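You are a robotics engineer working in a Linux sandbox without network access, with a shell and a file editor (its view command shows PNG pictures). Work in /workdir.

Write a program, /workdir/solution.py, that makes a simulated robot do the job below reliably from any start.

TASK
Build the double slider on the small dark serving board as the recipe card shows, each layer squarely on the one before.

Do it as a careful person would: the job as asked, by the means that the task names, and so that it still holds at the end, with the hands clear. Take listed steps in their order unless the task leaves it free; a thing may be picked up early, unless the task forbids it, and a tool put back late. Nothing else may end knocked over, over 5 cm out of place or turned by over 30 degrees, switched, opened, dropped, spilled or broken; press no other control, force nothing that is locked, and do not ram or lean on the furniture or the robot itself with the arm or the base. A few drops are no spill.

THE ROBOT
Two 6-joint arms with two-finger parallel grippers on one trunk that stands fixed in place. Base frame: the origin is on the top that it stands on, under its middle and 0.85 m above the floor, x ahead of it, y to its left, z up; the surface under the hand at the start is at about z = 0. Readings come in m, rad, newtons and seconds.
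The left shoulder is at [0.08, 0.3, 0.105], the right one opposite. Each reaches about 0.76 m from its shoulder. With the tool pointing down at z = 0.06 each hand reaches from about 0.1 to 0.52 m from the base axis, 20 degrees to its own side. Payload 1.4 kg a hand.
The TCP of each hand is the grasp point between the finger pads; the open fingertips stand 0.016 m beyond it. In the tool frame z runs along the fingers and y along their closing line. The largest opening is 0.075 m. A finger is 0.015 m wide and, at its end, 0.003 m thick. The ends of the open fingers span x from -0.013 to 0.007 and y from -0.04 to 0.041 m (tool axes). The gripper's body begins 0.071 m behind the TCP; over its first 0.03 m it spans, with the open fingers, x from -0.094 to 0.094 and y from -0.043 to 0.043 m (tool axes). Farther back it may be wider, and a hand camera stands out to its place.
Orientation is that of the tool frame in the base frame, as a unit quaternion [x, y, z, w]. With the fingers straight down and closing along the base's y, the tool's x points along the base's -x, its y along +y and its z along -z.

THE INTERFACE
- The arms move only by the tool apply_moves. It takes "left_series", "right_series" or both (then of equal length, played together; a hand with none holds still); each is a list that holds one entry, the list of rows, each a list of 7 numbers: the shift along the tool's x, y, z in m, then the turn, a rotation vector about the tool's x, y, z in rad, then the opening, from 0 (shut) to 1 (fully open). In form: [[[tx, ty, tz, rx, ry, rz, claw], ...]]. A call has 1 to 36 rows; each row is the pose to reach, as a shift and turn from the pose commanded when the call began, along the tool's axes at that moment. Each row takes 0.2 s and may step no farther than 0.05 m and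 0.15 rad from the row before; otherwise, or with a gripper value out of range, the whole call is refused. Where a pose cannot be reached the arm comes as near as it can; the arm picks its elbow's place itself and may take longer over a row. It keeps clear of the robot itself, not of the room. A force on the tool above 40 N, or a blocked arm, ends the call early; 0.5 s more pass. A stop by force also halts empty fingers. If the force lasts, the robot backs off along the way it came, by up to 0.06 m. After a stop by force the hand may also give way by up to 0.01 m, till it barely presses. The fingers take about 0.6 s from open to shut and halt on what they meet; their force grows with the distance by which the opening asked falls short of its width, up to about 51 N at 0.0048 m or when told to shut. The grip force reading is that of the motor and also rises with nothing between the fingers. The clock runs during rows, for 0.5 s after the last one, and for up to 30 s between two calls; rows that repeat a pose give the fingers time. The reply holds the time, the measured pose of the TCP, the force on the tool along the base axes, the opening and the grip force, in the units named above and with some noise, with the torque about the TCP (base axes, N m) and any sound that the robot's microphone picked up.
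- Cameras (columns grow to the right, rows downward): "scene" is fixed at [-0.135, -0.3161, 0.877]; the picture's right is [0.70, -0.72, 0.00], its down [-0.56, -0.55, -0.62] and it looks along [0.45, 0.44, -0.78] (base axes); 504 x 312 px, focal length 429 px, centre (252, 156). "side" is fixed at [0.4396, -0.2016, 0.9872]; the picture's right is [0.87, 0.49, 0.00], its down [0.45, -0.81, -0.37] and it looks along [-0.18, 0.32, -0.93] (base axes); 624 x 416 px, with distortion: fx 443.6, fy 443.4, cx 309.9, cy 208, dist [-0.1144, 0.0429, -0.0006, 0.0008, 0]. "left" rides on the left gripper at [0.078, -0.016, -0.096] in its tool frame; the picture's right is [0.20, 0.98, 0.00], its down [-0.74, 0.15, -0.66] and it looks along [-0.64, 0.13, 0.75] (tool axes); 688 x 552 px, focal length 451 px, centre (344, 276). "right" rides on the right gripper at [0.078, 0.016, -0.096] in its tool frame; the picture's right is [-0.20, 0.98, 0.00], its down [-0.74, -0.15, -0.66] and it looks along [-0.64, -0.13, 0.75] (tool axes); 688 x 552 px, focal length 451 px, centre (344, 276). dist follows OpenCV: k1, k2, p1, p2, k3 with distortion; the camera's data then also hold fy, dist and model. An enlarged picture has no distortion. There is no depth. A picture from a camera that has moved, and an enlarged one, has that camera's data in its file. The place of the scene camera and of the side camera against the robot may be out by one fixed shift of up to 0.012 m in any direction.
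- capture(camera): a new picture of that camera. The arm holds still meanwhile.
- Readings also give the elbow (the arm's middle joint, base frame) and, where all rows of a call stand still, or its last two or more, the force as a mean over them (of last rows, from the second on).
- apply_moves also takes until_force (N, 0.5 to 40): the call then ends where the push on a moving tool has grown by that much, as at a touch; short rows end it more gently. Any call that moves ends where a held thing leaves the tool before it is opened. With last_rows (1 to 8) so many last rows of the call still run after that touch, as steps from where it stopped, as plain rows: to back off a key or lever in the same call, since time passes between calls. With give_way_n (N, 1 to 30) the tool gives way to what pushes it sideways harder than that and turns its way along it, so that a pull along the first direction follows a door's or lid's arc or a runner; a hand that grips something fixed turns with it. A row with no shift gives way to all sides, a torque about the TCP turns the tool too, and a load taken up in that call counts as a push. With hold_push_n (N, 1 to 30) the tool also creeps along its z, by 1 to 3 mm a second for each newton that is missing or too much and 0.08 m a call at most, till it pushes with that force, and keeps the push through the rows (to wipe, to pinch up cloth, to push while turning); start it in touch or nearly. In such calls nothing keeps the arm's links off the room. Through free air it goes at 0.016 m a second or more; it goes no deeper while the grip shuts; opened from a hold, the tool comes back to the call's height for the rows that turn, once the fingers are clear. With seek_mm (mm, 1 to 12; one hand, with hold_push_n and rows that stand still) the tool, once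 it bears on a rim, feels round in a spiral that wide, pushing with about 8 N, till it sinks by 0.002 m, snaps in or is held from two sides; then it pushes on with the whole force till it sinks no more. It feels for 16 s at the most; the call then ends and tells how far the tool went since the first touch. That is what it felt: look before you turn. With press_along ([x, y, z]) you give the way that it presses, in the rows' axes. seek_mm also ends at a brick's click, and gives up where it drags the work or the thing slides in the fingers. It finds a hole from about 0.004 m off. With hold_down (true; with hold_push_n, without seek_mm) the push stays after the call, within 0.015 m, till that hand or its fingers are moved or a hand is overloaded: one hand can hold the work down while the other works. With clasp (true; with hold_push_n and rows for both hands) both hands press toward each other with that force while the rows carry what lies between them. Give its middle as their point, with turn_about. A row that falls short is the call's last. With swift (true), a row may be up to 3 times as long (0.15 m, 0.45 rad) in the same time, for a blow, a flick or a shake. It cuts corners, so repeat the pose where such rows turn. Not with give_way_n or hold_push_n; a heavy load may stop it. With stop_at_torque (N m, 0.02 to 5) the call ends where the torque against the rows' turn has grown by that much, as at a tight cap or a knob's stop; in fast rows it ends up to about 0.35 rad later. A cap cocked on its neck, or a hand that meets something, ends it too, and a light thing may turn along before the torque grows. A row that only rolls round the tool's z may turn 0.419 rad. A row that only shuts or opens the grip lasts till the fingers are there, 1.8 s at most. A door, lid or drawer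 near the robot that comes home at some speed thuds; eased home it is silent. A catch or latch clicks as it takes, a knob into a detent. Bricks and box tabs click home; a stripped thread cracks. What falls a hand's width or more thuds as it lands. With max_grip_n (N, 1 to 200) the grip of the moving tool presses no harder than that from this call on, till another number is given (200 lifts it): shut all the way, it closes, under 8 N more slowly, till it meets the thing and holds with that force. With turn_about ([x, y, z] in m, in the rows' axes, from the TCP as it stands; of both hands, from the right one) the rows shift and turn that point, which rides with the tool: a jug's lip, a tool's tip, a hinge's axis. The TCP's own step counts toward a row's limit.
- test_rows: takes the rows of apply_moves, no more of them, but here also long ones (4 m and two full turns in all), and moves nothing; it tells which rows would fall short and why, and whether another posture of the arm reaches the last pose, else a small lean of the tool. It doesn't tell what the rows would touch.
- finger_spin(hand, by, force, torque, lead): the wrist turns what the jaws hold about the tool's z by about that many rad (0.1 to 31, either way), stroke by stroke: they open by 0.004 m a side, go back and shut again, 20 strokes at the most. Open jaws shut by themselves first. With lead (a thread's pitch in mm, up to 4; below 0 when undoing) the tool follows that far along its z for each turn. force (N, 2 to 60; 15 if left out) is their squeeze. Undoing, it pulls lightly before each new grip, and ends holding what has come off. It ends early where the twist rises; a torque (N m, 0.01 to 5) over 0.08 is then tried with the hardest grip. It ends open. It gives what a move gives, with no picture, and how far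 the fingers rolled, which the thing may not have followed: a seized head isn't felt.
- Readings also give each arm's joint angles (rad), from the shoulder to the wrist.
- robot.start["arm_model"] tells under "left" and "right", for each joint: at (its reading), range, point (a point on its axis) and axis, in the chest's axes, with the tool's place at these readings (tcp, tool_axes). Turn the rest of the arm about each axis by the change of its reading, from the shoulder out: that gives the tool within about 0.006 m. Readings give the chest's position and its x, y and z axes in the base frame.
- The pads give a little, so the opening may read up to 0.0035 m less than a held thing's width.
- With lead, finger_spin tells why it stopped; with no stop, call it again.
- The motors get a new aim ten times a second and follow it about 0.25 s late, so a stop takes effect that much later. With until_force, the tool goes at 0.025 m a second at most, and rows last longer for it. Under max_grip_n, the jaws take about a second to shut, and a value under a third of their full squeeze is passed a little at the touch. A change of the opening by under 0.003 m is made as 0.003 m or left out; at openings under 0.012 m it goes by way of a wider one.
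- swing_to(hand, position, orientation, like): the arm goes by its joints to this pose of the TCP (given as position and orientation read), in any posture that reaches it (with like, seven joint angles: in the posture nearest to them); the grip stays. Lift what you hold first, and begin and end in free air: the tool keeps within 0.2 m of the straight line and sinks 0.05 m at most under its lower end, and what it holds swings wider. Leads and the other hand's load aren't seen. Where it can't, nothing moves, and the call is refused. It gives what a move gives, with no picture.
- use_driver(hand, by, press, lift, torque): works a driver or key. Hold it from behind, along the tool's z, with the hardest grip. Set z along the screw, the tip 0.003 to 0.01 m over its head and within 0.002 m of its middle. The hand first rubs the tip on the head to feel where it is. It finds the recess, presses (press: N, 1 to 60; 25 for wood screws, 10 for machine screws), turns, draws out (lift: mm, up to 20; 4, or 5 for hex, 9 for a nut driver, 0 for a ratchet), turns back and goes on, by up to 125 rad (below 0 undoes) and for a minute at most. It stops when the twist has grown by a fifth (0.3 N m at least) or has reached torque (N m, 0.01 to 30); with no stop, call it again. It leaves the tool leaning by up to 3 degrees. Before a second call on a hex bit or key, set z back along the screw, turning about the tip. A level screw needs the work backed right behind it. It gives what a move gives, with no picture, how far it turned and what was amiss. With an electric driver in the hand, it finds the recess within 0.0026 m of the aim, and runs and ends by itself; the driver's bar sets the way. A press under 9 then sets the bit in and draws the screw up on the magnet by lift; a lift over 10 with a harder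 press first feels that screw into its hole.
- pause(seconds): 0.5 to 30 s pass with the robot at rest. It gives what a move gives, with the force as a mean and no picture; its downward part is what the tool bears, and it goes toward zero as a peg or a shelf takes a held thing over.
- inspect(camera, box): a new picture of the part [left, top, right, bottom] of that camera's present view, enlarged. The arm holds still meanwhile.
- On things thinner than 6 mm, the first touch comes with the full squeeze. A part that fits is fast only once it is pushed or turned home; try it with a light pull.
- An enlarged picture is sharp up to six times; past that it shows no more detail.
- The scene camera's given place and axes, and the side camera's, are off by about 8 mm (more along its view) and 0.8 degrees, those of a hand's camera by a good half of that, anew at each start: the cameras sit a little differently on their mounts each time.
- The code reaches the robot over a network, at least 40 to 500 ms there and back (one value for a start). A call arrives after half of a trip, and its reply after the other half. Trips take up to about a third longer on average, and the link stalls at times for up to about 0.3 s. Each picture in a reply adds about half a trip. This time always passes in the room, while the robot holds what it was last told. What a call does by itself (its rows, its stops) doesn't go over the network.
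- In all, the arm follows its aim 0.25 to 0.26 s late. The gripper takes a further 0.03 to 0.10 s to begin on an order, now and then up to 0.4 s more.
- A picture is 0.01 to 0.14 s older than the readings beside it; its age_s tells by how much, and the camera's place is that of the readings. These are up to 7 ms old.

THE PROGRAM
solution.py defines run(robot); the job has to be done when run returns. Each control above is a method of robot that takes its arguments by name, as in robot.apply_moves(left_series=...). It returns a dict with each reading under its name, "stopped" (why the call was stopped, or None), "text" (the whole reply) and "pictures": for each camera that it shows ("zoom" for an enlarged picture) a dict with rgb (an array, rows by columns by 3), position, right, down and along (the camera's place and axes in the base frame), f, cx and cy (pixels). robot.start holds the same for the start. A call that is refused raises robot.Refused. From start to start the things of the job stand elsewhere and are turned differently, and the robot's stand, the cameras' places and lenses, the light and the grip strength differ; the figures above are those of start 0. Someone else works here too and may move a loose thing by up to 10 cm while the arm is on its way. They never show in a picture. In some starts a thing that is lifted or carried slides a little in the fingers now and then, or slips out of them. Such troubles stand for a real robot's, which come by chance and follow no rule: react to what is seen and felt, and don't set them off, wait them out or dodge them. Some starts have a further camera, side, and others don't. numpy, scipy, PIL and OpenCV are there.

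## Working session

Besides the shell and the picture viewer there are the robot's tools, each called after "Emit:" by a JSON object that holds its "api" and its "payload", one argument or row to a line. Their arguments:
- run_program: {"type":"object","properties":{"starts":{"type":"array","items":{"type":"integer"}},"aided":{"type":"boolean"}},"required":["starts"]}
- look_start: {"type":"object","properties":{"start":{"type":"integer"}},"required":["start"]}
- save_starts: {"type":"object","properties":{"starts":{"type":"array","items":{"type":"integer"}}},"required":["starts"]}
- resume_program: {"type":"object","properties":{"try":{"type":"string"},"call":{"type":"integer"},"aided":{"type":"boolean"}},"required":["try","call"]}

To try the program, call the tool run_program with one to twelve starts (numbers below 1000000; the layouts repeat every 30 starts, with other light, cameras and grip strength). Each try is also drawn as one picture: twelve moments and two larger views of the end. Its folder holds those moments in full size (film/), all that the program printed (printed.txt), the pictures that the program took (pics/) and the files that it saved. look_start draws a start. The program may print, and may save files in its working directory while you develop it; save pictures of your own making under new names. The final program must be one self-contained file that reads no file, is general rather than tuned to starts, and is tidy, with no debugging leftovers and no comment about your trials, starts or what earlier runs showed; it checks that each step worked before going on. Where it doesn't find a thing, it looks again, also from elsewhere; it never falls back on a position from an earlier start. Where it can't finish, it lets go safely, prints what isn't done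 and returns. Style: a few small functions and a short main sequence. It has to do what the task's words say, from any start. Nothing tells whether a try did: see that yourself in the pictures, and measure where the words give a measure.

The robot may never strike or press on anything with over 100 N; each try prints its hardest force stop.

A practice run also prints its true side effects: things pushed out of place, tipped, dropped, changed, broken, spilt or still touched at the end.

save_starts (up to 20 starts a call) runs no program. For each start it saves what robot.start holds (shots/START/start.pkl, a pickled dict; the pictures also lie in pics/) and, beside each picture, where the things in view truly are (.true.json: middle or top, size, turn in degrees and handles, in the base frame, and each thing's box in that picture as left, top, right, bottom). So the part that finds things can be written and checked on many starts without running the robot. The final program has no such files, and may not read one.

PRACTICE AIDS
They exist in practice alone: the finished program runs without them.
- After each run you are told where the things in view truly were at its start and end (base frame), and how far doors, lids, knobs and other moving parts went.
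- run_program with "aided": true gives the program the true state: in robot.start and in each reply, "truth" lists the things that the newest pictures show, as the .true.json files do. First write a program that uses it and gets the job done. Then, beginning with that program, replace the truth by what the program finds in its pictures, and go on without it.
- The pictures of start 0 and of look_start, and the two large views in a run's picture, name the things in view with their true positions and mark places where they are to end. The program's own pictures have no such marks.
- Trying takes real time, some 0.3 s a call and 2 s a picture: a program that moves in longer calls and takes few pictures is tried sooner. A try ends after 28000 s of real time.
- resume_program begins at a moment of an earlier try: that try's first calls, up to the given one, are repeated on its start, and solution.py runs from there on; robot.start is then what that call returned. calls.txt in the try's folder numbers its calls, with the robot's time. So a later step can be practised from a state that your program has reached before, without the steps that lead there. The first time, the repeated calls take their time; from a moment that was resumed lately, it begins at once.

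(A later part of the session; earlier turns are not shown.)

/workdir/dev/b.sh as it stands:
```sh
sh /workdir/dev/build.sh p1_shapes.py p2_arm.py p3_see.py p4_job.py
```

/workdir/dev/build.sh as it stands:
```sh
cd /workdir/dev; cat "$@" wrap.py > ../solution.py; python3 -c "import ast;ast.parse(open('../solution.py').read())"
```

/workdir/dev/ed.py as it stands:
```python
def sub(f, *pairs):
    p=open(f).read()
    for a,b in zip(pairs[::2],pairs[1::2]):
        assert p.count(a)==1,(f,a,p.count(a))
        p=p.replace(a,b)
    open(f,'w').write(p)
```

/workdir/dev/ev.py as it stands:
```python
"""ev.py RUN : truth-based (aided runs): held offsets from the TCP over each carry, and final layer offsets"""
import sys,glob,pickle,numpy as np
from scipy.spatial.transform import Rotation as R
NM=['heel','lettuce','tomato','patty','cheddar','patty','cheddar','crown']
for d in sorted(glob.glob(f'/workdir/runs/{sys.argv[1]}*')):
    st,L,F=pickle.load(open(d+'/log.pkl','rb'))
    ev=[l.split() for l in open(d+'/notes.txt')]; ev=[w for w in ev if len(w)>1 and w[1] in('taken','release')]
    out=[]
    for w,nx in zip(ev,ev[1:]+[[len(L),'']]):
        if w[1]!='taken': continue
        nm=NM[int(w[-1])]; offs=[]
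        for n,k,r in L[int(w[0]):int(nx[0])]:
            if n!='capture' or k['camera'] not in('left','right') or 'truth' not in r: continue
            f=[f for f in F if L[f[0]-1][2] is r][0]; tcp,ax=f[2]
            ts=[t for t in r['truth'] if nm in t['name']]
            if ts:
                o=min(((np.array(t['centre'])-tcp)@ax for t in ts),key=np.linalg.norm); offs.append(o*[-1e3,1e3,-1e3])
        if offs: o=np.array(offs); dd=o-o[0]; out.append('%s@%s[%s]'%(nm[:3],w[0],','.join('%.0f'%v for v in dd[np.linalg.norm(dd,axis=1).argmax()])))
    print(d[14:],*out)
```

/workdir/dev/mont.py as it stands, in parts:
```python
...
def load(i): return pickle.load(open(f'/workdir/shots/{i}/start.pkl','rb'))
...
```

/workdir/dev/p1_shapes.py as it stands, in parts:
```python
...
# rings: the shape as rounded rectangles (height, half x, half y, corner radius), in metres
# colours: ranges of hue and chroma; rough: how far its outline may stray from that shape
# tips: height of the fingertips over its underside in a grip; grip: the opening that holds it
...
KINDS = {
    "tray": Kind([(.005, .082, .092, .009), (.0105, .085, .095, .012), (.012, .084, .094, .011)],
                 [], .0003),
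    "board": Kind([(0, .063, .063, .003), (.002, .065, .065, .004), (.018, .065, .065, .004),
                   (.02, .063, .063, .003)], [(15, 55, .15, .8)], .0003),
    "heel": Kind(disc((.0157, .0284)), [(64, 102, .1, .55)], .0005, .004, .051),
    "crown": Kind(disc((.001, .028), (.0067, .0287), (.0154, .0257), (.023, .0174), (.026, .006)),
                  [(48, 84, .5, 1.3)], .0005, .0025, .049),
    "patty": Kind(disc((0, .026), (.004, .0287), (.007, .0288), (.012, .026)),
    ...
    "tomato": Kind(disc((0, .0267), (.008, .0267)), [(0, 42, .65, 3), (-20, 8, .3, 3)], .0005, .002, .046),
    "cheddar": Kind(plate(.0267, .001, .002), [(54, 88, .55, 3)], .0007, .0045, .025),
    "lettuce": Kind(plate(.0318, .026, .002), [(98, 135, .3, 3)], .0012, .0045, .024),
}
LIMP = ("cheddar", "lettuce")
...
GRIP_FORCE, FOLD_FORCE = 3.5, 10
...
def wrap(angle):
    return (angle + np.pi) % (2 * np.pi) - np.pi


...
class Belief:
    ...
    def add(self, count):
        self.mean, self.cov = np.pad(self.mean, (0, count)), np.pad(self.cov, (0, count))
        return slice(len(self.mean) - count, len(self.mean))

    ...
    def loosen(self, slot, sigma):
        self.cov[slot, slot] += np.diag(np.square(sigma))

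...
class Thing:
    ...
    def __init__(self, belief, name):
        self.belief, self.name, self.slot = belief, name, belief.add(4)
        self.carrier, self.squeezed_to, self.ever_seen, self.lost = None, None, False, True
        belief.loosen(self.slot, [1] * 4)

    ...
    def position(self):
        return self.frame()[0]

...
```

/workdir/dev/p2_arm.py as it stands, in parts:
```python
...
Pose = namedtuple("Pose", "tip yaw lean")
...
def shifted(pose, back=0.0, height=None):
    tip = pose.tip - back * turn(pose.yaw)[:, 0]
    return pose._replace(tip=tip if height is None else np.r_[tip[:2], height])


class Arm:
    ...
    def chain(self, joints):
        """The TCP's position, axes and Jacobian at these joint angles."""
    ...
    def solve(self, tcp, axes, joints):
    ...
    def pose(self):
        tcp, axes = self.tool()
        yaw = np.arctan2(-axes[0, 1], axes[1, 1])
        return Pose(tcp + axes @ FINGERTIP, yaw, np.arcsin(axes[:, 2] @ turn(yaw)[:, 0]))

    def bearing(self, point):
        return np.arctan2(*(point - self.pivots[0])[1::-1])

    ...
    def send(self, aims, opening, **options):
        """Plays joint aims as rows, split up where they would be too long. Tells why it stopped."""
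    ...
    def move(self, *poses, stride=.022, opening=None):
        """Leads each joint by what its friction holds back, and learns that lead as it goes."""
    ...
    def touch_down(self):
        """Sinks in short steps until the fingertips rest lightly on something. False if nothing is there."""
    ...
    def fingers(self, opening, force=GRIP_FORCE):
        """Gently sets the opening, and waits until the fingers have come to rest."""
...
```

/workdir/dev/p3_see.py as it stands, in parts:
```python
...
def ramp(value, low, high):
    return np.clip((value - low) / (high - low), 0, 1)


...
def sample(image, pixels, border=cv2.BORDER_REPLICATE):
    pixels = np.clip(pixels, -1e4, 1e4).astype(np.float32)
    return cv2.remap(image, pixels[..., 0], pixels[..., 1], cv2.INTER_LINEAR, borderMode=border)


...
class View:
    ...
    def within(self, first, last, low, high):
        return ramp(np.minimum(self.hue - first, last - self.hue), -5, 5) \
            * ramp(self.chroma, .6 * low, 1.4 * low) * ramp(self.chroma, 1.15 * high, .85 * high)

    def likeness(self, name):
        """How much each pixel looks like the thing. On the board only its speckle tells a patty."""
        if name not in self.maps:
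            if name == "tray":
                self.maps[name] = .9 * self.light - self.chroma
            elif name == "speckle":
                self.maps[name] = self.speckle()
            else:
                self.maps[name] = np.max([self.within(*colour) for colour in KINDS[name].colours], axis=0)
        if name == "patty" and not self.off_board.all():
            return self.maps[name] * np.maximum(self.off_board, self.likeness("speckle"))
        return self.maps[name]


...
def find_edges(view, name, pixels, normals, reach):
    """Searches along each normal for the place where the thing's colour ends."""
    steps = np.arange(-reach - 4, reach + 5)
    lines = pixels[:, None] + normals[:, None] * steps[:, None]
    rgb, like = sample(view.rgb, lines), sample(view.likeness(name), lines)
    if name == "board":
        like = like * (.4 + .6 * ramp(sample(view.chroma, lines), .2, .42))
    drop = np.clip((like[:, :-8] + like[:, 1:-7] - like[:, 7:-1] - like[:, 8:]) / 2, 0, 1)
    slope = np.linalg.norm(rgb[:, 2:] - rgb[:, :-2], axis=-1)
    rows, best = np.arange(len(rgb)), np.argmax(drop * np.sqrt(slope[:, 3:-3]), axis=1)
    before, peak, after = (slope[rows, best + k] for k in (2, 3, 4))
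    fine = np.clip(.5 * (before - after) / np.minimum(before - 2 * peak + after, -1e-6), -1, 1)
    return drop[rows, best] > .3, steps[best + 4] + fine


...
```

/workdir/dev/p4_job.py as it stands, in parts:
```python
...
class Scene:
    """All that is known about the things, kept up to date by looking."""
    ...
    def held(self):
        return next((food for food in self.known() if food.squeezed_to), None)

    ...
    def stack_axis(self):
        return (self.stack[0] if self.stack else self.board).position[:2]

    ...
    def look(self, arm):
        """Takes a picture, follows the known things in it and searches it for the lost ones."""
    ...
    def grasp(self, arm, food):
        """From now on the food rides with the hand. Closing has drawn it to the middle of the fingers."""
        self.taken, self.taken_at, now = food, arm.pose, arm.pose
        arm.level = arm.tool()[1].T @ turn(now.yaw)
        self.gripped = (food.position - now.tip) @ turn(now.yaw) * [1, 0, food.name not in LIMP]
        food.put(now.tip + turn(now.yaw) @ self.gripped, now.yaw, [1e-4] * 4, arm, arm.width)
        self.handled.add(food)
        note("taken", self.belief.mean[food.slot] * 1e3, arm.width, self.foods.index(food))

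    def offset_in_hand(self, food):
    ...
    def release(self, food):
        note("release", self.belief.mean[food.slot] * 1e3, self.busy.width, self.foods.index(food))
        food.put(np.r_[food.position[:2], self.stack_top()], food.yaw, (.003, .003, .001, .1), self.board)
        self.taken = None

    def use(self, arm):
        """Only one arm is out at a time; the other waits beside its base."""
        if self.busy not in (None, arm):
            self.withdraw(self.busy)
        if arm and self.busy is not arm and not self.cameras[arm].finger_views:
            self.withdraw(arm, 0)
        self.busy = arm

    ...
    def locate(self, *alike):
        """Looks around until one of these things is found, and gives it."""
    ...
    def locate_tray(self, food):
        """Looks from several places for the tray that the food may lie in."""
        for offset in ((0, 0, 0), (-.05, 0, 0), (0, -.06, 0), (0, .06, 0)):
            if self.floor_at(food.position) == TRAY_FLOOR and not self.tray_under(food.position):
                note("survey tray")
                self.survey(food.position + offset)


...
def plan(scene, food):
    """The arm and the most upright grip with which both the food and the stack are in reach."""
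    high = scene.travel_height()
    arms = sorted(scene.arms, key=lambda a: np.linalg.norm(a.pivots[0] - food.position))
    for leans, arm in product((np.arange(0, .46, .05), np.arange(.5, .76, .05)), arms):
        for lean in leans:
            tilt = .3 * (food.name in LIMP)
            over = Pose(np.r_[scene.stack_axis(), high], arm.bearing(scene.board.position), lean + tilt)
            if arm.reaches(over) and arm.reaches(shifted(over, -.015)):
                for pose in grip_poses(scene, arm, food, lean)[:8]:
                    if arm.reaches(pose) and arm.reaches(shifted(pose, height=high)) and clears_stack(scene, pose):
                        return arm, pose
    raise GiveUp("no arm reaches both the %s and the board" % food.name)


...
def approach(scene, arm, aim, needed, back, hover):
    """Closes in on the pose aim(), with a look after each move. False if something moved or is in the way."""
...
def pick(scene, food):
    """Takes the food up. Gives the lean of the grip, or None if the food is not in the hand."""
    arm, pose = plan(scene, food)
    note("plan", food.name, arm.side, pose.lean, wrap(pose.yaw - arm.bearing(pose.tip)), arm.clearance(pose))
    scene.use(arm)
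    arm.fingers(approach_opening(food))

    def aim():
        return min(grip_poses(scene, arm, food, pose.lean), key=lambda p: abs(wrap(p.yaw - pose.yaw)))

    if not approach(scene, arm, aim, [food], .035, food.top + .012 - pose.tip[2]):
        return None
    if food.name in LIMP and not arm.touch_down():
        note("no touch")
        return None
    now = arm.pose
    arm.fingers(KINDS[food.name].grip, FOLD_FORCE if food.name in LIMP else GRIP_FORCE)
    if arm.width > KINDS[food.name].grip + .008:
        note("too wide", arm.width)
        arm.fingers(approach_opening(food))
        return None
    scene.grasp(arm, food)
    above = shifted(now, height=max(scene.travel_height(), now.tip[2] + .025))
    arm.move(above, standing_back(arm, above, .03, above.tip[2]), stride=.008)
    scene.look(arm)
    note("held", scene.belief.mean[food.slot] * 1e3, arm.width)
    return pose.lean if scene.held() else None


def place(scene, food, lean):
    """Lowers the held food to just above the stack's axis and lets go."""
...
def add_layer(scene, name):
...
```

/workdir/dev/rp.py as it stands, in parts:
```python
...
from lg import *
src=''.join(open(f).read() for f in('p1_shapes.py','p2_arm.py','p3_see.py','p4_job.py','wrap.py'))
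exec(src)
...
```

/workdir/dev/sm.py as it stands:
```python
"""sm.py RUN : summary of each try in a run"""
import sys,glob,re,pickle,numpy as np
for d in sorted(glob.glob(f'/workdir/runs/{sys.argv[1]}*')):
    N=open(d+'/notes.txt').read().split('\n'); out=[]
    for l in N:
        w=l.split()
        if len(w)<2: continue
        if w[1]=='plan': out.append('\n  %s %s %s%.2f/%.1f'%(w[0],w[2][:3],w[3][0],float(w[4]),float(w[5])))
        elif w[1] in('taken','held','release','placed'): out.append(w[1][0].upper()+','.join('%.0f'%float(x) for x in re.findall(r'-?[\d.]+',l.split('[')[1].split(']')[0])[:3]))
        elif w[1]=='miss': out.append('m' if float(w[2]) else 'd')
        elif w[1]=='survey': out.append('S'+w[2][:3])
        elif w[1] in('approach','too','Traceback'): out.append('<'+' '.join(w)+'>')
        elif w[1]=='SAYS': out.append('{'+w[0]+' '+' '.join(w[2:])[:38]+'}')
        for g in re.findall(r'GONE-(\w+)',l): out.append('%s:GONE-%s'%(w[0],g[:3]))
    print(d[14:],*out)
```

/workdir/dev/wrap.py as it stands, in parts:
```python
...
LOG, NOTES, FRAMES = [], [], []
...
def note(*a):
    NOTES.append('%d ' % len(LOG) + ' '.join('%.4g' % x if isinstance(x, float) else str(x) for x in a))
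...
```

```bash
cd /workdir/dev
python3 - <<'E'
from ed import sub
sub('p1_shapes.py',
'# colours: ranges of hue and chroma; rough:','# colours: ranges of hue and chroma, first of its body, then of its glossy fringe\n# rough:',
'[(48, 84, .5, 1.3)]','[(48, 84, .5, 1.3), (40, 66, .22, .9)]',
'.0045, .025)','.0045, .022)','.0045, .024)','.0045, .020)',
'self.ever_seen, self.lost = None, None, False, True','self.ever_seen, self.lost, self.grips = None, None, False, True, 0')
sub('p3_see.py',
'''        if name not in self.maps:
            if name == "tray":''','''        if name not in self.maps:
            if name == "tray":''',
'''np.max([self.within(*colour) for colour in KINDS[name].colours], axis=0)''','''self.within(*KINDS[name].colours[0])''',
'''    if name == "board":
        like =''','''    for fringe in KINDS[name].colours[1:] if view.off_board.all() or name != "crown" else ():
        like = np.maximum(like, sample(view.within(*fringe), lines))
    if name == "board":
        like =''')
E
grep -n "off_board" p3_see.py p4_job.py | cut -c1-140
```

```text
p3_see.py:53:        self.off_board, self.maps = np.ones_like(self.free), {}
p3_see.py:87:        if name == "patty" and not self.off_board.all():
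p3_see.py:88:            return self.maps[name] * np.maximum(self.off_board, self.likeness("speckle"))
p3_see.py:166:    for fringe in KINDS[name].colours[1:] if view.off_board.all() or name != "crown" else ():
p4_job.py:65:        view.off_board[:] = 1
p4_job.py:67:            blank_out(view.off_board, silhouette(view, self.board, view.camera())[1], 3)
```

```bash
cd /workdir/dev && python3 - <<'E'
from ed import sub
sub('p3_see.py',
'''    for fringe in KINDS[name].colours[1:] if view.off_board.all() or name != "crown" else ():
        like = np.maximum(like, sample(view.within(*fringe), lines))
''','',
'''    rgb, like = sample(view.rgb, lines), sample(view.likeness(name), lines)
''','''    rgb, like = sample(view.rgb, lines), sample(view.likeness(name), lines)
    for fringe in KINDS[name].colours[1:]:
        like = np.maximum(like, sample(view.within(*fringe), lines) * sample(view.off_board | (name == "tomato"), lines))
''',
'''        return ramp(np.minimum(self.hue - first, last - self.hue), -5, 5) \\
            * ramp(self.chroma, .6 * low, 1.4 * low) * ramp(self.chroma, 1.15 * high, .85 * high)
''','''        if (first, last) not in self.maps:
            self.maps[first, last] = ramp(np.minimum(self.hue - first, last - self.hue), -5, 5) \\
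                * ramp(self.chroma, .6 * low, 1.4 * low) * ramp(self.chroma, 1.15 * high, .85 * high)
        return self.maps[first, last]
''')
sub('p4_job.py',
'''        self.handled.add(food)
''','''        self.handled.add(food)
        food.grips += 1
''',
'''    arm.fingers(KINDS[food.name].grip, FOLD_FORCE if food.name in LIMP else GRIP_FORCE)
    if arm.width > KINDS[food.name].grip + .008:''','''    grip = max(KINDS[food.name].grip - .0035 * food.grips * (food.name in LIMP), .013)
    arm.fingers(grip, FOLD_FORCE if food.name in LIMP else GRIP_FORCE)
    if arm.width > grip + .008:''',
'''    for leans, arm in product((np.arange(0, .46, .05), np.arange(.5, .76, .05)), arms):
        for lean in leans:
            tilt = .3 * (food.name in LIMP)
''','''    tilt = .15 * (food.name in LIMP)
    for leans, arm in product((np.arange(tilt, .46, .05), np.arange(.5, .76, .05)), arms):
        for lean in leans:
''',
'''(.003, .003, .001, .1), self.board)''','''(.007, .007, .001, .15), self.board)''')
E
sh b.sh; python3 rp.py 026_start2 240 200 | grep -E "look" | cut -c1-110;  python3 rp.py 026_start15 86 82 | grep -E "look|stacked" | cut -c1-110
```

```text
200   look r che 0.37/0.59 cro 0.91/0.35 boa 0.80/0.69 tra 0.98/0.46 tra 1.00/0.06
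202   look r che 0.67/0.20 pat 0.90/0.69 boa 1.00/0.53 tra 0.91/0.52
204   look r che 0.59/0.18 pat 0.83/0.61 cro 0.88/0.22 boa 1.00/0.54 tra 0.99/0.49
207   look r che 0.97/0.54 pat 0.80/0.26 cro 0.97/1.00 boa 0.88/0.66 tra 0.97/0.49
210   look r cro 0.94/1.00 boa 0.44/0.06 tra 0.91/0.73
214   look r cro 0.89/1.00 tra 0.80/0.37
218   look r cro 0.85/1.00 tra 0.76/0.34
220   look r che 0.84/0.52 cro 1.00/0.77 boa 0.98/0.38 tra 0.77/0.82
223   look r cro 0.92/1.00 boa 1.00/0.05 tra 0.90/0.72
225   look r cro 0.91/1.00 tra 0.97/0.36
227   look r che 0.81/0.54 cro 1.00/0.73 boa 0.98/0.40 tra 0.75/0.79
230   look r cro 0.96/1.00 boa 1.00/0.05 tra 0.91/0.72
232   look r cro 0.84/1.00 tra 0.84/0.36
236   look r cro 0.88/1.00 tra 0.80/0.34
240   look r cro 0.85/0.74 boa 1.00/0.05 tra 0.84/0.59
82   look l let 0.21/0.72 hee 1.00/0.67 cro 0.92/0.39 boa 0.80/0.54 tra 0.94/0.19
85   look l let 0.65/1.00 hee 1.00/0.39 cro 0.41/0.33 boa 0.93/0.71 tra 0.95/0.12
85 stacked lettuce False [   6.   -12.1   35.8 -789.6]
```

```bash
cd /workdir/dev; cat > x7.py <<'E'

def state(scene):
    T = LOG[-1][2]['truth']; b = np.array([t for t in T if 'board' in t['name']][0]['centre'])
    return ' '.join('%s%s%s' % (t['name'].split()[-1][:3] if 'slider' in t['name'] else t['name'][:3], np.round((np.array(t['centre']) - b + [0, 0, .01]) * 1e3).astype(int).tolist(), 'top%d' % round(t['top_z'] * 1e3) if 'lies_open' in t else '')
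                    for t in sorted(T, key=lambda t: t['centre'][2]) if np.linalg.norm((np.array(t['centre']) - b)[:2]) < .06 and 'board' not in t['name'])

def misplace(scene, food, lean, off):
    axis = scene.stack_axis; scene.stack_axis = lambda: axis() + off
    place(scene, food, lean); scene.stack_axis = axis
    note('X placed', food.name, state(scene), '| est', (food.position[:2] - axis()) * 1e3)

def onto(scene, food, opening, share):
    arm = scene.arms[1]; scene.use(arm); arm.fingers(opening)
    off = food.position[:2] - scene.stack_axis(); br = arm.bearing(food.position)
    yaw = br + wrap(2 * (np.arctan2(off[1], off[0]) - br)) / 2
    ok = approach(scene, arm, lambda: Pose(np.r_[scene.stack_axis() + share * (food.position[:2] - scene.stack_axis()), food.top + .004], yaw, .1), [food], .035, .012)
    t = arm.touch_down(); note('X  down', ok, t, state(scene))
    return arm

def drag(scene, food):
    arm = onto(scene, food, .022, .7)
    off = np.r_[food.position[:2] - scene.stack_axis(), 0]
    step = np.linalg.solve(arm.chain(arm.joints)[2], np.r_[-off, 0, 0, 0])
    p = arm.pose; lead = np.where(step > 0, arm.lead[1], arm.lead[0]) + arm.joints - arm.aim
    lead[1:4] = 0
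    arm.send([arm.aim + lead + s * step for s in np.linspace(0, 1, 6)], arm.opening)
    note('X  dragged', (arm.pose.tip - p.tip) * 1e3, state(scene))
    above = shifted(arm.pose, height=food.top + .01); arm.move(above, shifted(above, .04, food.top + .02), stride=.01); arm.fingers(.07)
    scene.belief.loosen(food.slot, (.008, .008, 0, .1)); scene.look(arm); note('X  after', state(scene), '| est', (food.position[:2] - scene.stack_axis()) * 1e3)

def pinch(scene, food, opening):
    arm = onto(scene, food, opening, .6)
    arm.fingers(.016, 10); note('X  pinched', arm.width, state(scene)); scene.grasp(arm, food)
    arm.move(shifted(arm.pose, height=food.top + .03), stride=.008); scene.look(arm); note('X  lifted', bool(scene.held()), state(scene))

def run(robot):
    scene = Scene(robot)
    add_layer(scene, 'heel')
    for k, off, opening in ((1, [.008, .012], .04), (4, [-.012, .007], .036)):
        food = scene.locate(scene.foods[k]); scene.locate_tray(food)
        misplace(scene, food, pick(scene, food), off)
        pinch(scene, food, opening)
        if scene.held(): misplace(scene, food, .1, off)
        scene.taken = None; scene.locate(food)
        drag(scene, food)
        scene.stack.append(food)
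        if k == 1: add_layer(scene, 'patty')
E
sh build.sh p1_shapes.py p2_arm.py p3_see.py p4_job.py x7.py
```

```text
(no output)
```

Emit:
{"api": "run_program", "payload": {
  "starts": [7,10],
  "aided": true
}}

```text
start 7: the program ran to its end; ended at 389 s after 183 calls; force stops 0; side effects: none; picture: runs/029_start7/film.png
truly, at the start (base frame, m): slider heel middle [0.278, -0.222, 0.012]; lettuce leaf middle [0.317, 0.185, 0.013], its own corners [[0.292, 0.21, 0.013], [0.294, 0.159, 0.013], [0.342, 0.161, 0.013], [0.34, 0.21, 0.013]], 100% lying open; tomato slice middle [0.228, 0.182, 0.017]; slider patty middle [0.277, -0.303, 0.011]; slider patty middle [0.369, -0.301, 0.01]; cheddar slice middle [0.23, 0.102, 0.013], its own corners [[0.202, 0.128, 0.013], [0.204, 0.075, 0.013], [0.257, 0.076, 0.013], [0.256, 0.13, 0.013]], 100% lying open; cheddar slice middle [0.32, 0.105, 0.013], its own corners [[0.291, 0.129, 0.013], [0.296, 0.076, 0.013], [0.349, 0.081, 0.013], [0.344, 0.134, 0.013]], 100% lying open; slider crown middle [0.369, -0.225, 0.015]; serving board middle [0.274, -0.064, 0.01], turned 104.0 degrees; bun tray middle [0.322, -0.263, 0.006], turned -92.0 degrees; garnish tray middle [0.274, 0.144, 0.006], turned -88.0 degrees; recipe card middle [0.653, -0.033, 0.133], turned -90.0 degrees
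truly, at the end (base frame, m): slider heel middle [0.275, -0.064, 0.027]; lettuce leaf middle [0.284, -0.048, 0.037], its own corners [[0.252, -0.048, 0.036], [0.278, -0.079, 0.044], [0.315, -0.053, 0.031], [0.286, -0.015, 0.032]], 100% lying open; tomato slice middle [0.228, 0.183, 0.017]; slider patty middle [0.277, -0.303, 0.011]; slider patty middle [0.369, -0.301, 0.01]; cheddar slice middle [0.23, 0.103, 0.013], its own corners [[0.203, 0.128, 0.013], [0.205, 0.075, 0.013], [0.258, 0.076, 0.013], [0.256, 0.13, 0.013]], 100% lying open; cheddar slice middle [0.32, 0.105, 0.013], its own corners [[0.291, 0.129, 0.013], [0.297, 0.076, 0.013], [0.349, 0.081, 0.013], [0.345, 0.134, 0.013]], 100% lying open; slider crown middle [0.369, -0.225, 0.015]; serving board middle [0.274, -0.064, 0.01], turned 104.0 degrees; bun tray middle [0.322, -0.263, 0.006], turned -92.0 degrees; garnish tray middle [0.274, 0.144, 0.006], turned -89.0 degrees
Traceback (most recent call last):
  File "solution.py", line 1147, in run
    try: _run(Rec(robot))
         ~~~~^^^^^^^^^^^^
  File "solution.py", line 1109, in run
    scene.taken = None; scene.locate(food)
                        ~~~~~~~~~~~~^^^^^^
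  File "solution.py", line 853, in locate
    raise GiveUp("I cannot find the " + name)
<run_path>.GiveUp: I cannot find the lettuce

start 10: the program ran to its end; ended at 553 s after 277 calls; force stops 0; side effects: none; picture: runs/029_start10/film.png
truly, at the start (base frame, m): slider heel middle [0.216, -0.166, 0.012]; lettuce leaf middle [0.314, 0.224, 0.013], its own corners [[0.29, 0.25, 0.013], [0.289, 0.2, 0.013], [0.337, 0.2, 0.013], [0.338, 0.248, 0.013]], 100% lying open; tomato slice middle [0.224, 0.227, 0.017]; slider patty middle [0.215, -0.246, 0.011]; slider patty middle [0.307, -0.244, 0.01]; cheddar slice middle [0.222, 0.147, 0.013], its own corners [[0.196, 0.174, 0.013], [0.195, 0.121, 0.013], [0.248, 0.119, 0.013], [0.249, 0.173, 0.013]], 100% lying open; cheddar slice middle [0.312, 0.144, 0.013], its own corners [[0.284, 0.17, 0.013], [0.287, 0.117, 0.013], [0.34, 0.119, 0.013], [0.337, 0.172, 0.013]], 100% lying open; slider crown middle [0.307, -0.168, 0.015]; serving board middle [0.287, -0.019, 0.01], turned 16.0 degrees; bun tray middle [0.26, -0.206, 0.006], turned -91.0 degrees; garnish tray middle [0.268, 0.186, 0.006], turned -92.0 degrees; recipe card middle [0.496, -0.018, 0.133], turned -86.0 degrees
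truly, at the end (base frame, m): slider heel middle [0.288, -0.019, 0.027]; lettuce leaf middle [0.26, -0.266, 0.019], its own corners [[0.242, -0.285, 0.019], [0.282, -0.27, 0.008], [0.283, -0.261, 0.011], [0.241, -0.251, 0.017]], 46% lying open; tomato slice middle [0.226, 0.227, 0.017]; slider patty middle [0.216, -0.246, 0.011]; slider patty middle [0.292, -0.014, 0.04]; cheddar slice middle [0.224, 0.147, 0.013], its own corners [[0.198, 0.174, 0.013], [0.197, 0.121, 0.013], [0.25, 0.119, 0.013], [0.251, 0.173, 0.013]], 100% lying open; cheddar slice middle [0.278, -0.01, 0.047], its own corners [[0.242, -0.007, 0.04], [0.274, -0.047, 0.05], [0.315, -0.014, 0.047], [0.282, 0.027, 0.038]], 100% lying open; slider crown middle [0.307, -0.168, 0.015]; serving board middle [0.287, -0.019, 0.01], turned 16.0 degrees; garnish tray middle [0.27, 0.186, 0.006], turned -91.0 degrees; bun tray middle [0.261, -0.206, 0.006], turned -91.0 degrees; recipe card middle [0.496, -0.018, 0.133], turned -86.0 degrees
```

```bash
cd /workdir/dev && for s in 7 10; do grep -E " X |touch|SAYS|rror" ../runs/029_start$s/notes.txt | sed 's/  */ /g; s/, /,/g' | cut -c1-170; done
```

```text
54 touch [18.1 16.6 15.9 14.7 13.5 13.4 13.4] 6.3
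68 X placed lettuce hee[1,0,28] let[9,14,36]top42 | est [ 8.4 15. ]
83 touch [41.6 40.8 40.3 39.1 38.8 38.6] 5.4
83 X down True True hee[1,0,27] let[9,14,35]top38
84 X pinched 0.0163 hee[1,1,27] let[10,14,39]top50
86 X lifted False hee[1,0,27] let[10,16,37]top49
63 touch [16.8 15.9 15.1 15.1 15. ] 7.1
81 X placed lettuce hee[2,0,28] let[11,13,36]top43 | est [10.2 14.5]
99 touch [41.2 38.9 37.5 37.3 37.1] 5.9
99 X down True True hee[2,1,27] let[11,14,35]top38
100 X pinched 0.0164 hee[2,1,27] let[11,14,38]top52
102 X lifted False hee[2,1,27] let[10,16,38]top47
128 touch [41.2 40.6 39.8 38.7 37.1 35.8 35.1 34.7 34.3] 4.8
128 X down True True hee[2,1,27] let[11,16,36]top46
129 X dragged [-2.6 -3.5 -4.3] hee[1,0,25] let[9,13,33]top41
133 X after hee[1,-1,27] let[-24,-18,55]top67 | est [11.6 15.1]
215 touch [17.2 16.4 15.2 14.1 14. 13.9] 6.7
229 X placed cheddar hee[1,0,27] pat[5,4,40] che[-10,8,47]top51 | est [-15.6 11.3]
247 touch [54.4 52.3 51.2 50.8 50.6] 6
247 X down True True hee[1,0,27] pat[5,4,40] che[-10,8,47]top51
248 X pinched 0.0146 hee[2,1,26] pat[6,6,39] che[-8,11,45]top49
250 X lifted True hee[1,0,27] pat[6,5,40] che[-9,9,46]top50
260 X placed cheddar hee[1,0,27] pat[5,5,40] che[-9,9,47]top50 | est [-13.2 6.3]
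273 X down False False hee[1,0,27] pat[5,5,40] che[-9,9,47]top50
274 X dragged [ 9. -8.5 -2.7] hee[1,0,27] pat[5,5,40] che[-9,9,47]top50
277 X after hee[1,0,27] pat[5,5,40] che[-9,9,47]top50 | est [-13.2 6.3]
```

```bash
cd /workdir/dev
sh b.sh
cat > fe.py <<'E'
"""fe.py RUN : final true layer offsets from the layer below (aided runs), mm"""
import sys,glob,pickle,numpy as np
for d in sorted(glob.glob(f'/workdir/runs/{sys.argv[1]}*')):
    st,L,F=pickle.load(open(d+'/log.pkl','rb')); out=[]
    for l in open(d+'/notes.txt'):
        w=l.split()
        if len(w)>1 and w[1]=='stacked' and 'truth' in L[0][2]:
            nm=['heel','lettuce','tomato','patty','cheddar','patty','cheddar','crown'][int(w[2])]
            T=L[int(w[0])-1][2]['truth']; b=[t for t in T if 'board' in t['name']]; c=[t for t in T if nm in t['name']]
            if not b or not c: out.append(nm[:3]+'?'); continue
            b=np.array(b[0]['centre']); c=max([t for t in c if np.linalg.norm((t['centre']-b)[:2])<.05] or c,key=lambda t:t['centre'][2])
            out.append('%s(%d,%d,top%d)'%(nm[:3],*np.round((c['centre']-b)[:2]*1e3),round(c.get('top_z',0)*1e3)))
    print(d[14:],*out)
E
```

```text
(no output)
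```

Emit:
{"api": "run_program", "payload": {
  "starts": [30,31,33,44,46,47],
  "aided": true
}}

```text
start 30: the program ran to its end; ended at 428 s after 240 calls; force stops 0; side effects: none; picture: runs/030_start30/film.png
truly, at the start (base frame, m): slider heel middle [0.273, -0.113, 0.012]; lettuce leaf middle [0.398, 0.252, 0.013], its own corners [[0.375, 0.279, 0.013], [0.372, 0.229, 0.013], [0.42, 0.226, 0.013], [0.423, 0.275, 0.013]], 100% lying open; tomato slice middle [0.308, 0.258, 0.017]; slider patty middle [0.274, -0.193, 0.011]; slider patty middle [0.365, -0.189, 0.01]; cheddar slice middle [0.303, 0.178, 0.013], its own corners [[0.278, 0.206, 0.013], [0.275, 0.154, 0.013], [0.328, 0.15, 0.013], [0.331, 0.203, 0.013]], 100% lying open; cheddar slice middle [0.393, 0.172, 0.013], its own corners [[0.366, 0.199, 0.013], [0.367, 0.146, 0.013], [0.42, 0.146, 0.013], [0.42, 0.199, 0.013]], 100% lying open; slider crown middle [0.363, -0.113, 0.015]; serving board middle [0.204, 0.026, 0.01], turned -15.0 degrees; garnish tray middle [0.351, 0.215, 0.006], turned -94.0 degrees; bun tray middle [0.318, -0.152, 0.006], turned -90.0 degrees; recipe card middle [0.606, 0.115, 0.133], turned -99.0 degrees
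truly, at the end (base frame, m): slider heel middle [0.204, 0.025, 0.027]; lettuce leaf middle [0.2, 0.026, 0.036], its own corners [[0.166, 0.038, 0.035], [0.19, -0.007, 0.035], [0.232, 0.016, 0.036], [0.209, 0.059, 0.036]], 100% lying open; tomato slice middle [0.203, 0.025, 0.041]; slider patty middle [0.206, 0.026, 0.053]; slider patty middle [0.202, 0.026, 0.068]; cheddar slice middle [0.203, 0.025, 0.075], its own corners [[0.167, 0.035, 0.074], [0.193, -0.011, 0.074], [0.239, 0.015, 0.075], [0.213, 0.061, 0.075]], 100% lying open; cheddar slice middle [0.203, 0.022, 0.06], its own corners [[0.167, 0.032, 0.059], [0.193, -0.014, 0.059], [0.24, 0.012, 0.06], [0.214, 0.058, 0.06]], 100% lying open; slider crown middle [0.204, 0.025, 0.087]; serving board middle [0.204, 0.026, 0.01], turned -15.0 degrees; garnish tray middle [0.351, 0.215, 0.006], turned -94.0 degrees; bun tray middle [0.318, -0.152, 0.006], turned -90.0 degrees; recipe card middle [0.606, 0.115, 0.133], turned -99.0 degrees

start 31: the program ran to its end; ended at 504 s after 255 calls; force stops 0; side effects: none; picture: runs/030_start31/film.png
truly, at the start (base frame, m): slider heel middle [0.273, -0.155, 0.012]; lettuce leaf middle [0.321, 0.236, 0.013], its own corners [[0.288, 0.247, 0.013], [0.311, 0.202, 0.013], [0.353, 0.225, 0.013], [0.331, 0.268, 0.013]], 100% lying open; tomato slice middle [0.241, 0.195, 0.017]; slider patty middle [0.266, -0.235, 0.011]; slider patty middle [0.357, -0.241, 0.01]; cheddar slice middle [0.277, 0.124, 0.013], its own corners [[0.241, 0.135, 0.013], [0.265, 0.088, 0.013], [0.313, 0.112, 0.013], [0.289, 0.16, 0.013]], 100% lying open; cheddar slice middle [0.357, 0.165, 0.013], its own corners [[0.321, 0.174, 0.013], [0.348, 0.128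, 0.013], [0.394, 0.155, 0.013], [0.367, 0.201, 0.013]], 100% lying open; slider crown middle [0.363, -0.165, 0.015]; serving board middle [0.253, -0.02, 0.01], turned -90.0 degrees; bun tray middle [0.314, -0.199, 0.006], turned -96.0 degrees; garnish tray middle [0.299, 0.18, 0.006], turned -63.0 degrees; recipe card middle [0.578, -0.05, 0.133], turned -79.0 degrees
truly, at the end (base frame, m): slider heel middle [0.253, -0.021, 0.027]; lettuce leaf middle [0.258, -0.016, 0.036], its own corners [[0.223, -0.01, 0.035], [0.254, -0.051, 0.036], [0.291, -0.022, 0.035], [0.263, 0.017, 0.035]], 100% lying open; tomato slice middle [0.253, -0.022, 0.041]; slider patty middle [0.255, -0.023, 0.053]; slider patty middle [0.254, -0.02, 0.068]; cheddar slice middle [0.255, -0.021, 0.06], its own corners [[0.218, -0.012, 0.059], [0.246, -0.058, 0.059], [0.291, -0.031, 0.059], [0.264, 0.015, 0.059]], 100% lying open; cheddar slice middle [0.255, -0.024, 0.075], its own corners [[0.218, -0.015, 0.075], [0.246, -0.06, 0.073], [0.291, -0.033, 0.074], [0.263, 0.013, 0.075]], 100% lying open; slider crown middle [0.252, -0.021, 0.087]; serving board middle [0.253, -0.02, 0.01], turned -90.0 degrees; bun tray middle [0.314, -0.2, 0.006], turned -96.0 degrees; garnish tray middle [0.301, 0.18, 0.006], turned -63.0 degrees; recipe card middle [0.578, -0.05, 0.133], turned -79.0 degrees

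start 33: the program ran to its end; ended at 491 s after 267 calls; force stops 0; side effects: none; picture: runs/030_start33/film.png
truly, at the start (base frame, m): slider heel middle [0.27, -0.221, 0.012]; lettuce leaf middle [0.3, 0.167, 0.013], its own corners [[0.274, 0.191, 0.013], [0.277, 0.141, 0.013], [0.324, 0.145, 0.013], [0.322, 0.193, 0.013]], 100% lying open; tomato slice middle [0.21, 0.163, 0.017]; slider patty middle [0.273, -0.302, 0.011]; slider patty middle [0.365, -0.295, 0.01]; cheddar slice middle [0.214, 0.083, 0.013], its own corners [[0.186, 0.108, 0.013], [0.189, 0.055, 0.013], [0.242, 0.057, 0.013], [0.239, 0.111, 0.013]], 100% lying open; cheddar slice middle [0.304, 0.088, 0.013], its own corners [[0.275, 0.111, 0.013], [0.281, 0.058, 0.013], [0.334, 0.064, 0.013], [0.327, 0.118, 0.013]], 100% lying open; slider crown middle [0.36, -0.219, 0.015]; serving board middle [0.333, -0.062, 0.01], turned -174.0 degrees; bun tray middle [0.316, -0.259, 0.006], turned -88.0 degrees; garnish tray middle [0.257, 0.125, 0.006], turned -87.0 degrees; recipe card middle [0.582, -0.012, 0.133], turned -75.0 degrees
truly, at the end (base frame, m): slider heel middle [0.333, -0.061, 0.027]; lettuce leaf middle [0.33, -0.067, 0.036], its own corners [[0.295, -0.061, 0.035], [0.325, -0.101, 0.035], [0.363, -0.072, 0.035], [0.334, -0.033, 0.036]], 100% lying open; tomato slice middle [0.335, -0.064, 0.041]; slider patty middle [0.337, -0.061, 0.052]; slider patty middle [0.335, -0.06, 0.067]; cheddar slice middle [0.335, -0.061, 0.075], its own corners [[0.298, -0.057, 0.074], [0.331, -0.098, 0.074], [0.373, -0.064, 0.074], [0.339, -0.023, 0.074]], 100% lying open; cheddar slice middle [0.335, -0.063, 0.06], its own corners [[0.298, -0.059, 0.06],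 [0.331, -0.1, 0.059], [0.373, -0.067, 0.059], [0.339, -0.025, 0.059]], 100% lying open; slider crown middle [0.334, -0.063, 0.087]; serving board middle [0.333, -0.062, 0.01], turned -174.0 degrees; bun tray middle [0.316, -0.259, 0.006], turned -88.0 degrees; garnish tray middle [0.258, 0.125, 0.006], turned -87.0 degrees

start 44: the program ran to its end; ended at 192 s after 178 calls; force stops 0; side effects: none; picture: runs/030_start44/film.png
truly, at the start (base frame, m): slider heel middle [0.402, -0.326, 0.012]; lettuce leaf middle [0.146, -0.029, 0.013], its own corners [[0.111, -0.027, 0.013], [0.145, -0.064, 0.013], [0.18, -0.031, 0.013], [0.147, 0.005, 0.013]], 100% lying open; tomato slice middle [0.08, -0.09, 0.017]; slider patty middle [0.462, -0.379, 0.011]; slider patty middle [0.52, -0.308, 0.01]; cheddar slice middle [0.135, -0.149, 0.013], its own corners [[0.097, -0.147, 0.013], [0.133, -0.186, 0.013], [0.172, -0.15, 0.013], [0.136, -0.111, 0.013]], 100% lying open; cheddar slice middle [0.201, -0.087, 0.013], its own corners [[0.163, -0.089, 0.013], [0.202, -0.125, 0.013], [0.238, -0.086, 0.013], [0.199, -0.049, 0.013]], 100% lying open; slider crown middle [0.463, -0.259, 0.015]; serving board middle [0.334, -0.189, 0.01], turned -45.0 degrees; bun tray middle [0.461, -0.319, 0.006], turned -42.0 degrees; recipe card middle [0.562, -0.023, 0.133], turned -41.0 degrees; garnish tray middle [0.14, -0.089, 0.006], turned -47.0 degrees
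truly, at the end (base frame, m): slider heel middle [0.335, -0.189, 0.028]; lettuce leaf middle [0.336, -0.196, 0.037], its own corners [[0.353, -0.166, 0.036], [0.305, -0.181, 0.036], [0.32, -0.225, 0.033], [0.366, -0.211, 0.034]], 100% lying open; tomato slice middle [0.08, -0.09, 0.017]; slider patty middle [0.462, -0.379, 0.011]; slider patty middle [0.52, -0.308, 0.01]; cheddar slice middle [0.135, -0.149, 0.013], its own corners [[0.097, -0.147, 0.013], [0.133, -0.186, 0.013], [0.172, -0.15, 0.013], [0.136, -0.111, 0.013]], 100% lying open; cheddar slice middle [0.201, -0.087, 0.013], its own corners [[0.163, -0.089, 0.013], [0.202, -0.125, 0.013], [0.238, -0.086, 0.013], [0.199, -0.049, 0.013]], 100% lying open; slider crown middle [0.463, -0.259, 0.015]; serving board middle [0.334, -0.189, 0.01], turned -45.0 degrees; garnish tray middle [0.14, -0.089, 0.006], turned -47.0 degrees; recipe card middle [0.562, -0.023, 0.133], turned -41.0 degrees; bun tray middle [0.461, -0.319, 0.006], turned -42.0 degrees
Not done: the tomato will not sit squarely on the stack. Still to be stacked: tomato, patty, cheddar, patty, cheddar, crown.

start 46: the program ran to its end; ended at 423 s after 253 calls; force stops 0; side effects: none; picture: runs/030_start46/film.png
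truly, at the start (base frame, m): slider heel middle [0.237, -0.211, 0.012]; lettuce leaf middle [0.352, 0.18, 0.013], its own corners [[0.33, 0.208, 0.013], [0.325, 0.158, 0.013], [0.372, 0.154, 0.013], [0.378, 0.202, 0.013]], 100% lying open; tomato slice middle [0.262, 0.19, 0.017]; slider patty middle [0.237, -0.291, 0.011]; slider patty middle [0.329, -0.288, 0.01]; cheddar slice middle [0.254, 0.111, 0.013], its own corners [[0.23, 0.14, 0.013], [0.224, 0.087, 0.013], [0.277, 0.081, 0.013], [0.283, 0.134, 0.013]], 100% lying open; cheddar slice middle [0.343, 0.101, 0.013], its own corners [[0.318, 0.128, 0.013], [0.316, 0.076, 0.013], [0.369, 0.073, 0.013], [0.371, 0.127, 0.013]], 100% lying open; slider crown middle [0.327, -0.212, 0.015]; serving board middle [0.303, -0.07, 0.01], turned -90.0 degrees; bun tray middle [0.282, -0.25, 0.006], turned -90.0 degrees; garnish tray middle [0.303, 0.146, 0.006], turned -96.0 degrees; recipe card middle [0.57, -0.072, 0.133], turned -81.0 degrees
truly, at the end (base frame, m): slider heel middle [0.303, -0.07, 0.027]; lettuce leaf middle [0.302, -0.073, 0.036], its own corners [[0.267, -0.065, 0.036], [0.295, -0.107, 0.035], [0.334, -0.081, 0.035], [0.308, -0.04, 0.036]], 100% lying open; tomato slice middle [0.302, -0.069, 0.041]; slider patty middle [0.305, -0.07, 0.052]; slider patty middle [0.303, -0.068, 0.067]; cheddar slice middle [0.305, -0.071, 0.06], its own corners [[0.268, -0.065, 0.059], [0.299, -0.108, 0.059], [0.342, -0.078, 0.059], [0.311, -0.034, 0.059]], 100% lying open; cheddar slice middle [0.307, -0.07, 0.075], its own corners [[0.27, -0.064, 0.074], [0.301, -0.106, 0.073], [0.344, -0.076, 0.073], [0.314, -0.032, 0.074]], 100% lying open; slider crown middle [0.302, -0.071, 0.087]; serving board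 middle [0.303, -0.07, 0.01], turned -90.0 degrees; bun tray middle [0.282, -0.25, 0.006], turned -90.0 degrees; garnish tray middle [0.307, 0.145, 0.006], turned -96.0 degrees; recipe card middle [0.57, -0.072, 0.133], turned -81.0 degrees

start 47: the program ran to its end; ended at 477 s after 264 calls; force stops 0; side effects: none; picture: runs/030_start47/film.png
truly, at the start (base frame, m): slider heel middle [0.229, -0.21, 0.012]; lettuce leaf middle [0.32, 0.187, 0.013], its own corners [[0.296, 0.213, 0.013], [0.296, 0.163, 0.013], [0.343, 0.163, 0.013], [0.344, 0.211, 0.013]], 100% lying open; tomato slice middle [0.23, 0.189, 0.017]; slider patty middle [0.237, -0.29, 0.011]; slider patty middle [0.328, -0.278, 0.01]; cheddar slice middle [0.229, 0.109, 0.013], its own corners [[0.203, 0.136, 0.013], [0.202, 0.083, 0.013], [0.255, 0.082, 0.013], [0.256, 0.135, 0.013]], 100% lying open; cheddar slice middle [0.319, 0.107, 0.013], its own corners [[0.291, 0.132, 0.013], [0.294, 0.08, 0.013], [0.347, 0.082, 0.013], [0.344, 0.136, 0.013]], 100% lying open; slider crown middle [0.319, -0.202, 0.015]; serving board middle [0.295, -0.063, 0.01], turned -95.0 degrees; bun tray middle [0.278, -0.245, 0.006], turned -85.0 degrees; garnish tray middle [0.275, 0.148, 0.006], turned -91.0 degrees; recipe card middle [0.603, -0.106, 0.133], turned -93.0 degrees
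truly, at the end (base frame, m): slider heel middle [0.293, -0.063, 0.027]; lettuce leaf middle [0.294, -0.065, 0.036], its own corners [[0.259, -0.058, 0.035], [0.288, -0.099, 0.035], [0.327, -0.071, 0.035], [0.299, -0.031, 0.036]], 100% lying open; tomato slice middle [0.294, -0.062, 0.041]; slider patty middle [0.293, -0.063, 0.053]; slider patty middle [0.293, -0.063, 0.068]; cheddar slice middle [0.295, -0.063, 0.06], its own corners [[0.258, -0.057, 0.059], [0.289, -0.1, 0.059], [0.332, -0.07, 0.059], [0.301, -0.026, 0.059]], 100% lying open; cheddar slice middle [0.295, -0.064, 0.075], its own corners [[0.258, -0.057, 0.074], [0.288, -0.101, 0.074], [0.332, -0.071, 0.075], [0.302, -0.027, 0.075]], 100% lying open; slider crown middle [0.292, -0.063, 0.087]; serving board middle [0.295, -0.063, 0.01], turned -95.0 degrees; bun tray middle [0.277, -0.244, 0.006], turned -85.0 degrees; garnish tray middle [0.278, 0.148, 0.006], turned -91.0 degrees; recipe card middle [0.603, -0.106, 0.133], turned -93.0 degrees
```

```bash
cd /workdir/dev && python3 fe.py 030; python3 ev.py 030; python3 sm.py 030 | grep -E "start|GONE|<|\{" | cut -c1-220
```

```text
030_start30 hee(0,-1,top36) let(-4,0,top41) tom(-1,-2,top46) pat(2,1,top59) che(0,-4,top62) pat(-2,0,top74) che(-1,-1,top76) cro(0,-1,top103)
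030_start31 hee(0,-1,top36) let(5,4,top40) tom(0,-2,top46) pat(2,-3,top59) che(2,-1,top61) pat(1,1,top74) che(2,-4,top76) cro(-1,-1,top103)
030_start33 hee(0,1,top36) let(-3,-5,top40) tom(2,-1,top46) pat(4,2,top59) che(2,-1,top62) pat(2,2,top74) che(2,1,top77) cro(1,-1,top103)
030_start44 hee(1,0,top36) let(2,-7,top41)
030_start46 hee(0,0,top36) let(-1,-3,top40) tom(-1,1,top46) pat(2,0,top59) che(2,-1,top62) pat(0,2,top74) che(4,0,top77) cro(-1,-1,top103)
030_start47 hee(-2,0,top36) let(-1,-2,top40) tom(-1,1,top46) pat(-1,0,top59) che(0,0,top61) pat(-2,0,top74) che(0,-1,top77) cro(-3,0,top103)
030_start30 hee@17[-4,1,-2] let@50[1,-9,0] tom@79[-1,2,-0] pat@105[-3,-3,2] che@137[2,-4,-4] pat@167[-3,-1,-1] che@198[3,-4,-2] cro@225[-3,-3,-3]
030_start31 hee@18[-3,1,-2] let@60[7,-1,-1] tom@83[4,-1,-3] pat@109[-1,-2,2] che@147[1,-1,-2] pat@174[1,-0,-2] che@215[2,-1,-2] cro@241[-3,-1,-1]
030_start33 hee@20[-1,-1,-2] let@59[3,-0,-2] tom@108[5,-3,-0] pat@138[-2,0,-1] che@168[0,-1,-2] pat@196[-2,1,1] che@230[0,-1,-1] cro@255[1,-1,-2]
030_start44 hee@21[-1,1,-0] let@51[-8,-12,0]
030_start46 hee@14[1,-4,-1] let@56[3,-1,-2] tom@89[5,0,-1] pat@114[1,-2,-1] che@147[-1,-2,-0] pat@177[-1,1,1] che@207[1,-3,-3] cro@239[-1,-2,-2]
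030_start47 hee@15[-1,-4,-1] let@55[4,-1,-2] tom@87[4,0,-2] pat@126[1,-1,4] che@158[1,-1,-1] pat@184[-30,-0,80] pat@195[1,-0,-2] che@222[1,-1,-3] cro@249[0,1,-2]
030_start30 Shee 
  5 hee r0.00/0.0 m m d T-1,0,-4 H-2,0,-4 m d R-3,0,-3 P0,-1,20 Slet 34:GONE-che 
030_start31 Shee 
  130 che l0.15/-0.4 m d {147 stopped in row 1 (left hand): the held} T-2,0,0 H-2,-0,0 m d R-2,-0,-0 P2,-2,59 
030_start33 Shee Sboa 
030_start44 Shee Sboa 
  62 tom r0.00/0.8 {66 right hand out of reach, approached as} m {68 right hand out of reach, approached as} m {70 right hand out of reach, approached as} m {72 right hand out of reach, approached as} m {74 right hand ou
  77 tom r0.00/0.8 m {84 right hand out of reach, approached as} d {86 right hand out of reach, approached as} d 
  87 tom r0.00/0.8 {91 right hand out of reach, approached as} m {93 right hand out of reach, approached as} m {95 right hand out of reach, approached as} m {97 right hand out of reach, approached as} m {99 right hand ou
  102 tom r0.00/-1.2 {104 right hand out of reach, approached as} {106 right hand out of reach, approached as} m {108 right hand out of reach, approached as} m {110 right hand out of reach, approached as} m {112 right ha
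  117 tom r0.00/-1.2 {119 right hand out of reach, approached as} {121 right hand out of reach, approached as} m {123 right hand out of reach, approached as} m {125 right hand out of reach, approached as} m {127 right ha
  132 tom r0.00/-1.2 {134 right hand out of reach, approached as} {136 right hand out of reach, approached as} m {138 right hand out of reach, approached as} m {140 right hand out of reach, approached as} m {142 right ha
  147 tom r0.00/-1.2 {149 right hand out of reach, approached as} {151 right hand out of reach, approached as} m {153 right hand out of reach, approached as} m {155 right hand out of reach, approached as} m {157 right ha
  162 tom r0.00/-1.2 {164 right hand out of reach, approached as} {166 right hand out of reach, approached as} m {168 right hand out of reach, approached as} m {170 right hand out of reach, approached as} m {172 right ha
030_start46 Shee 
030_start47 Shee 
  172 pat r0.00/-0.0 m m d T2,0,-1 186:GONE-pat H329,-279,1 
```

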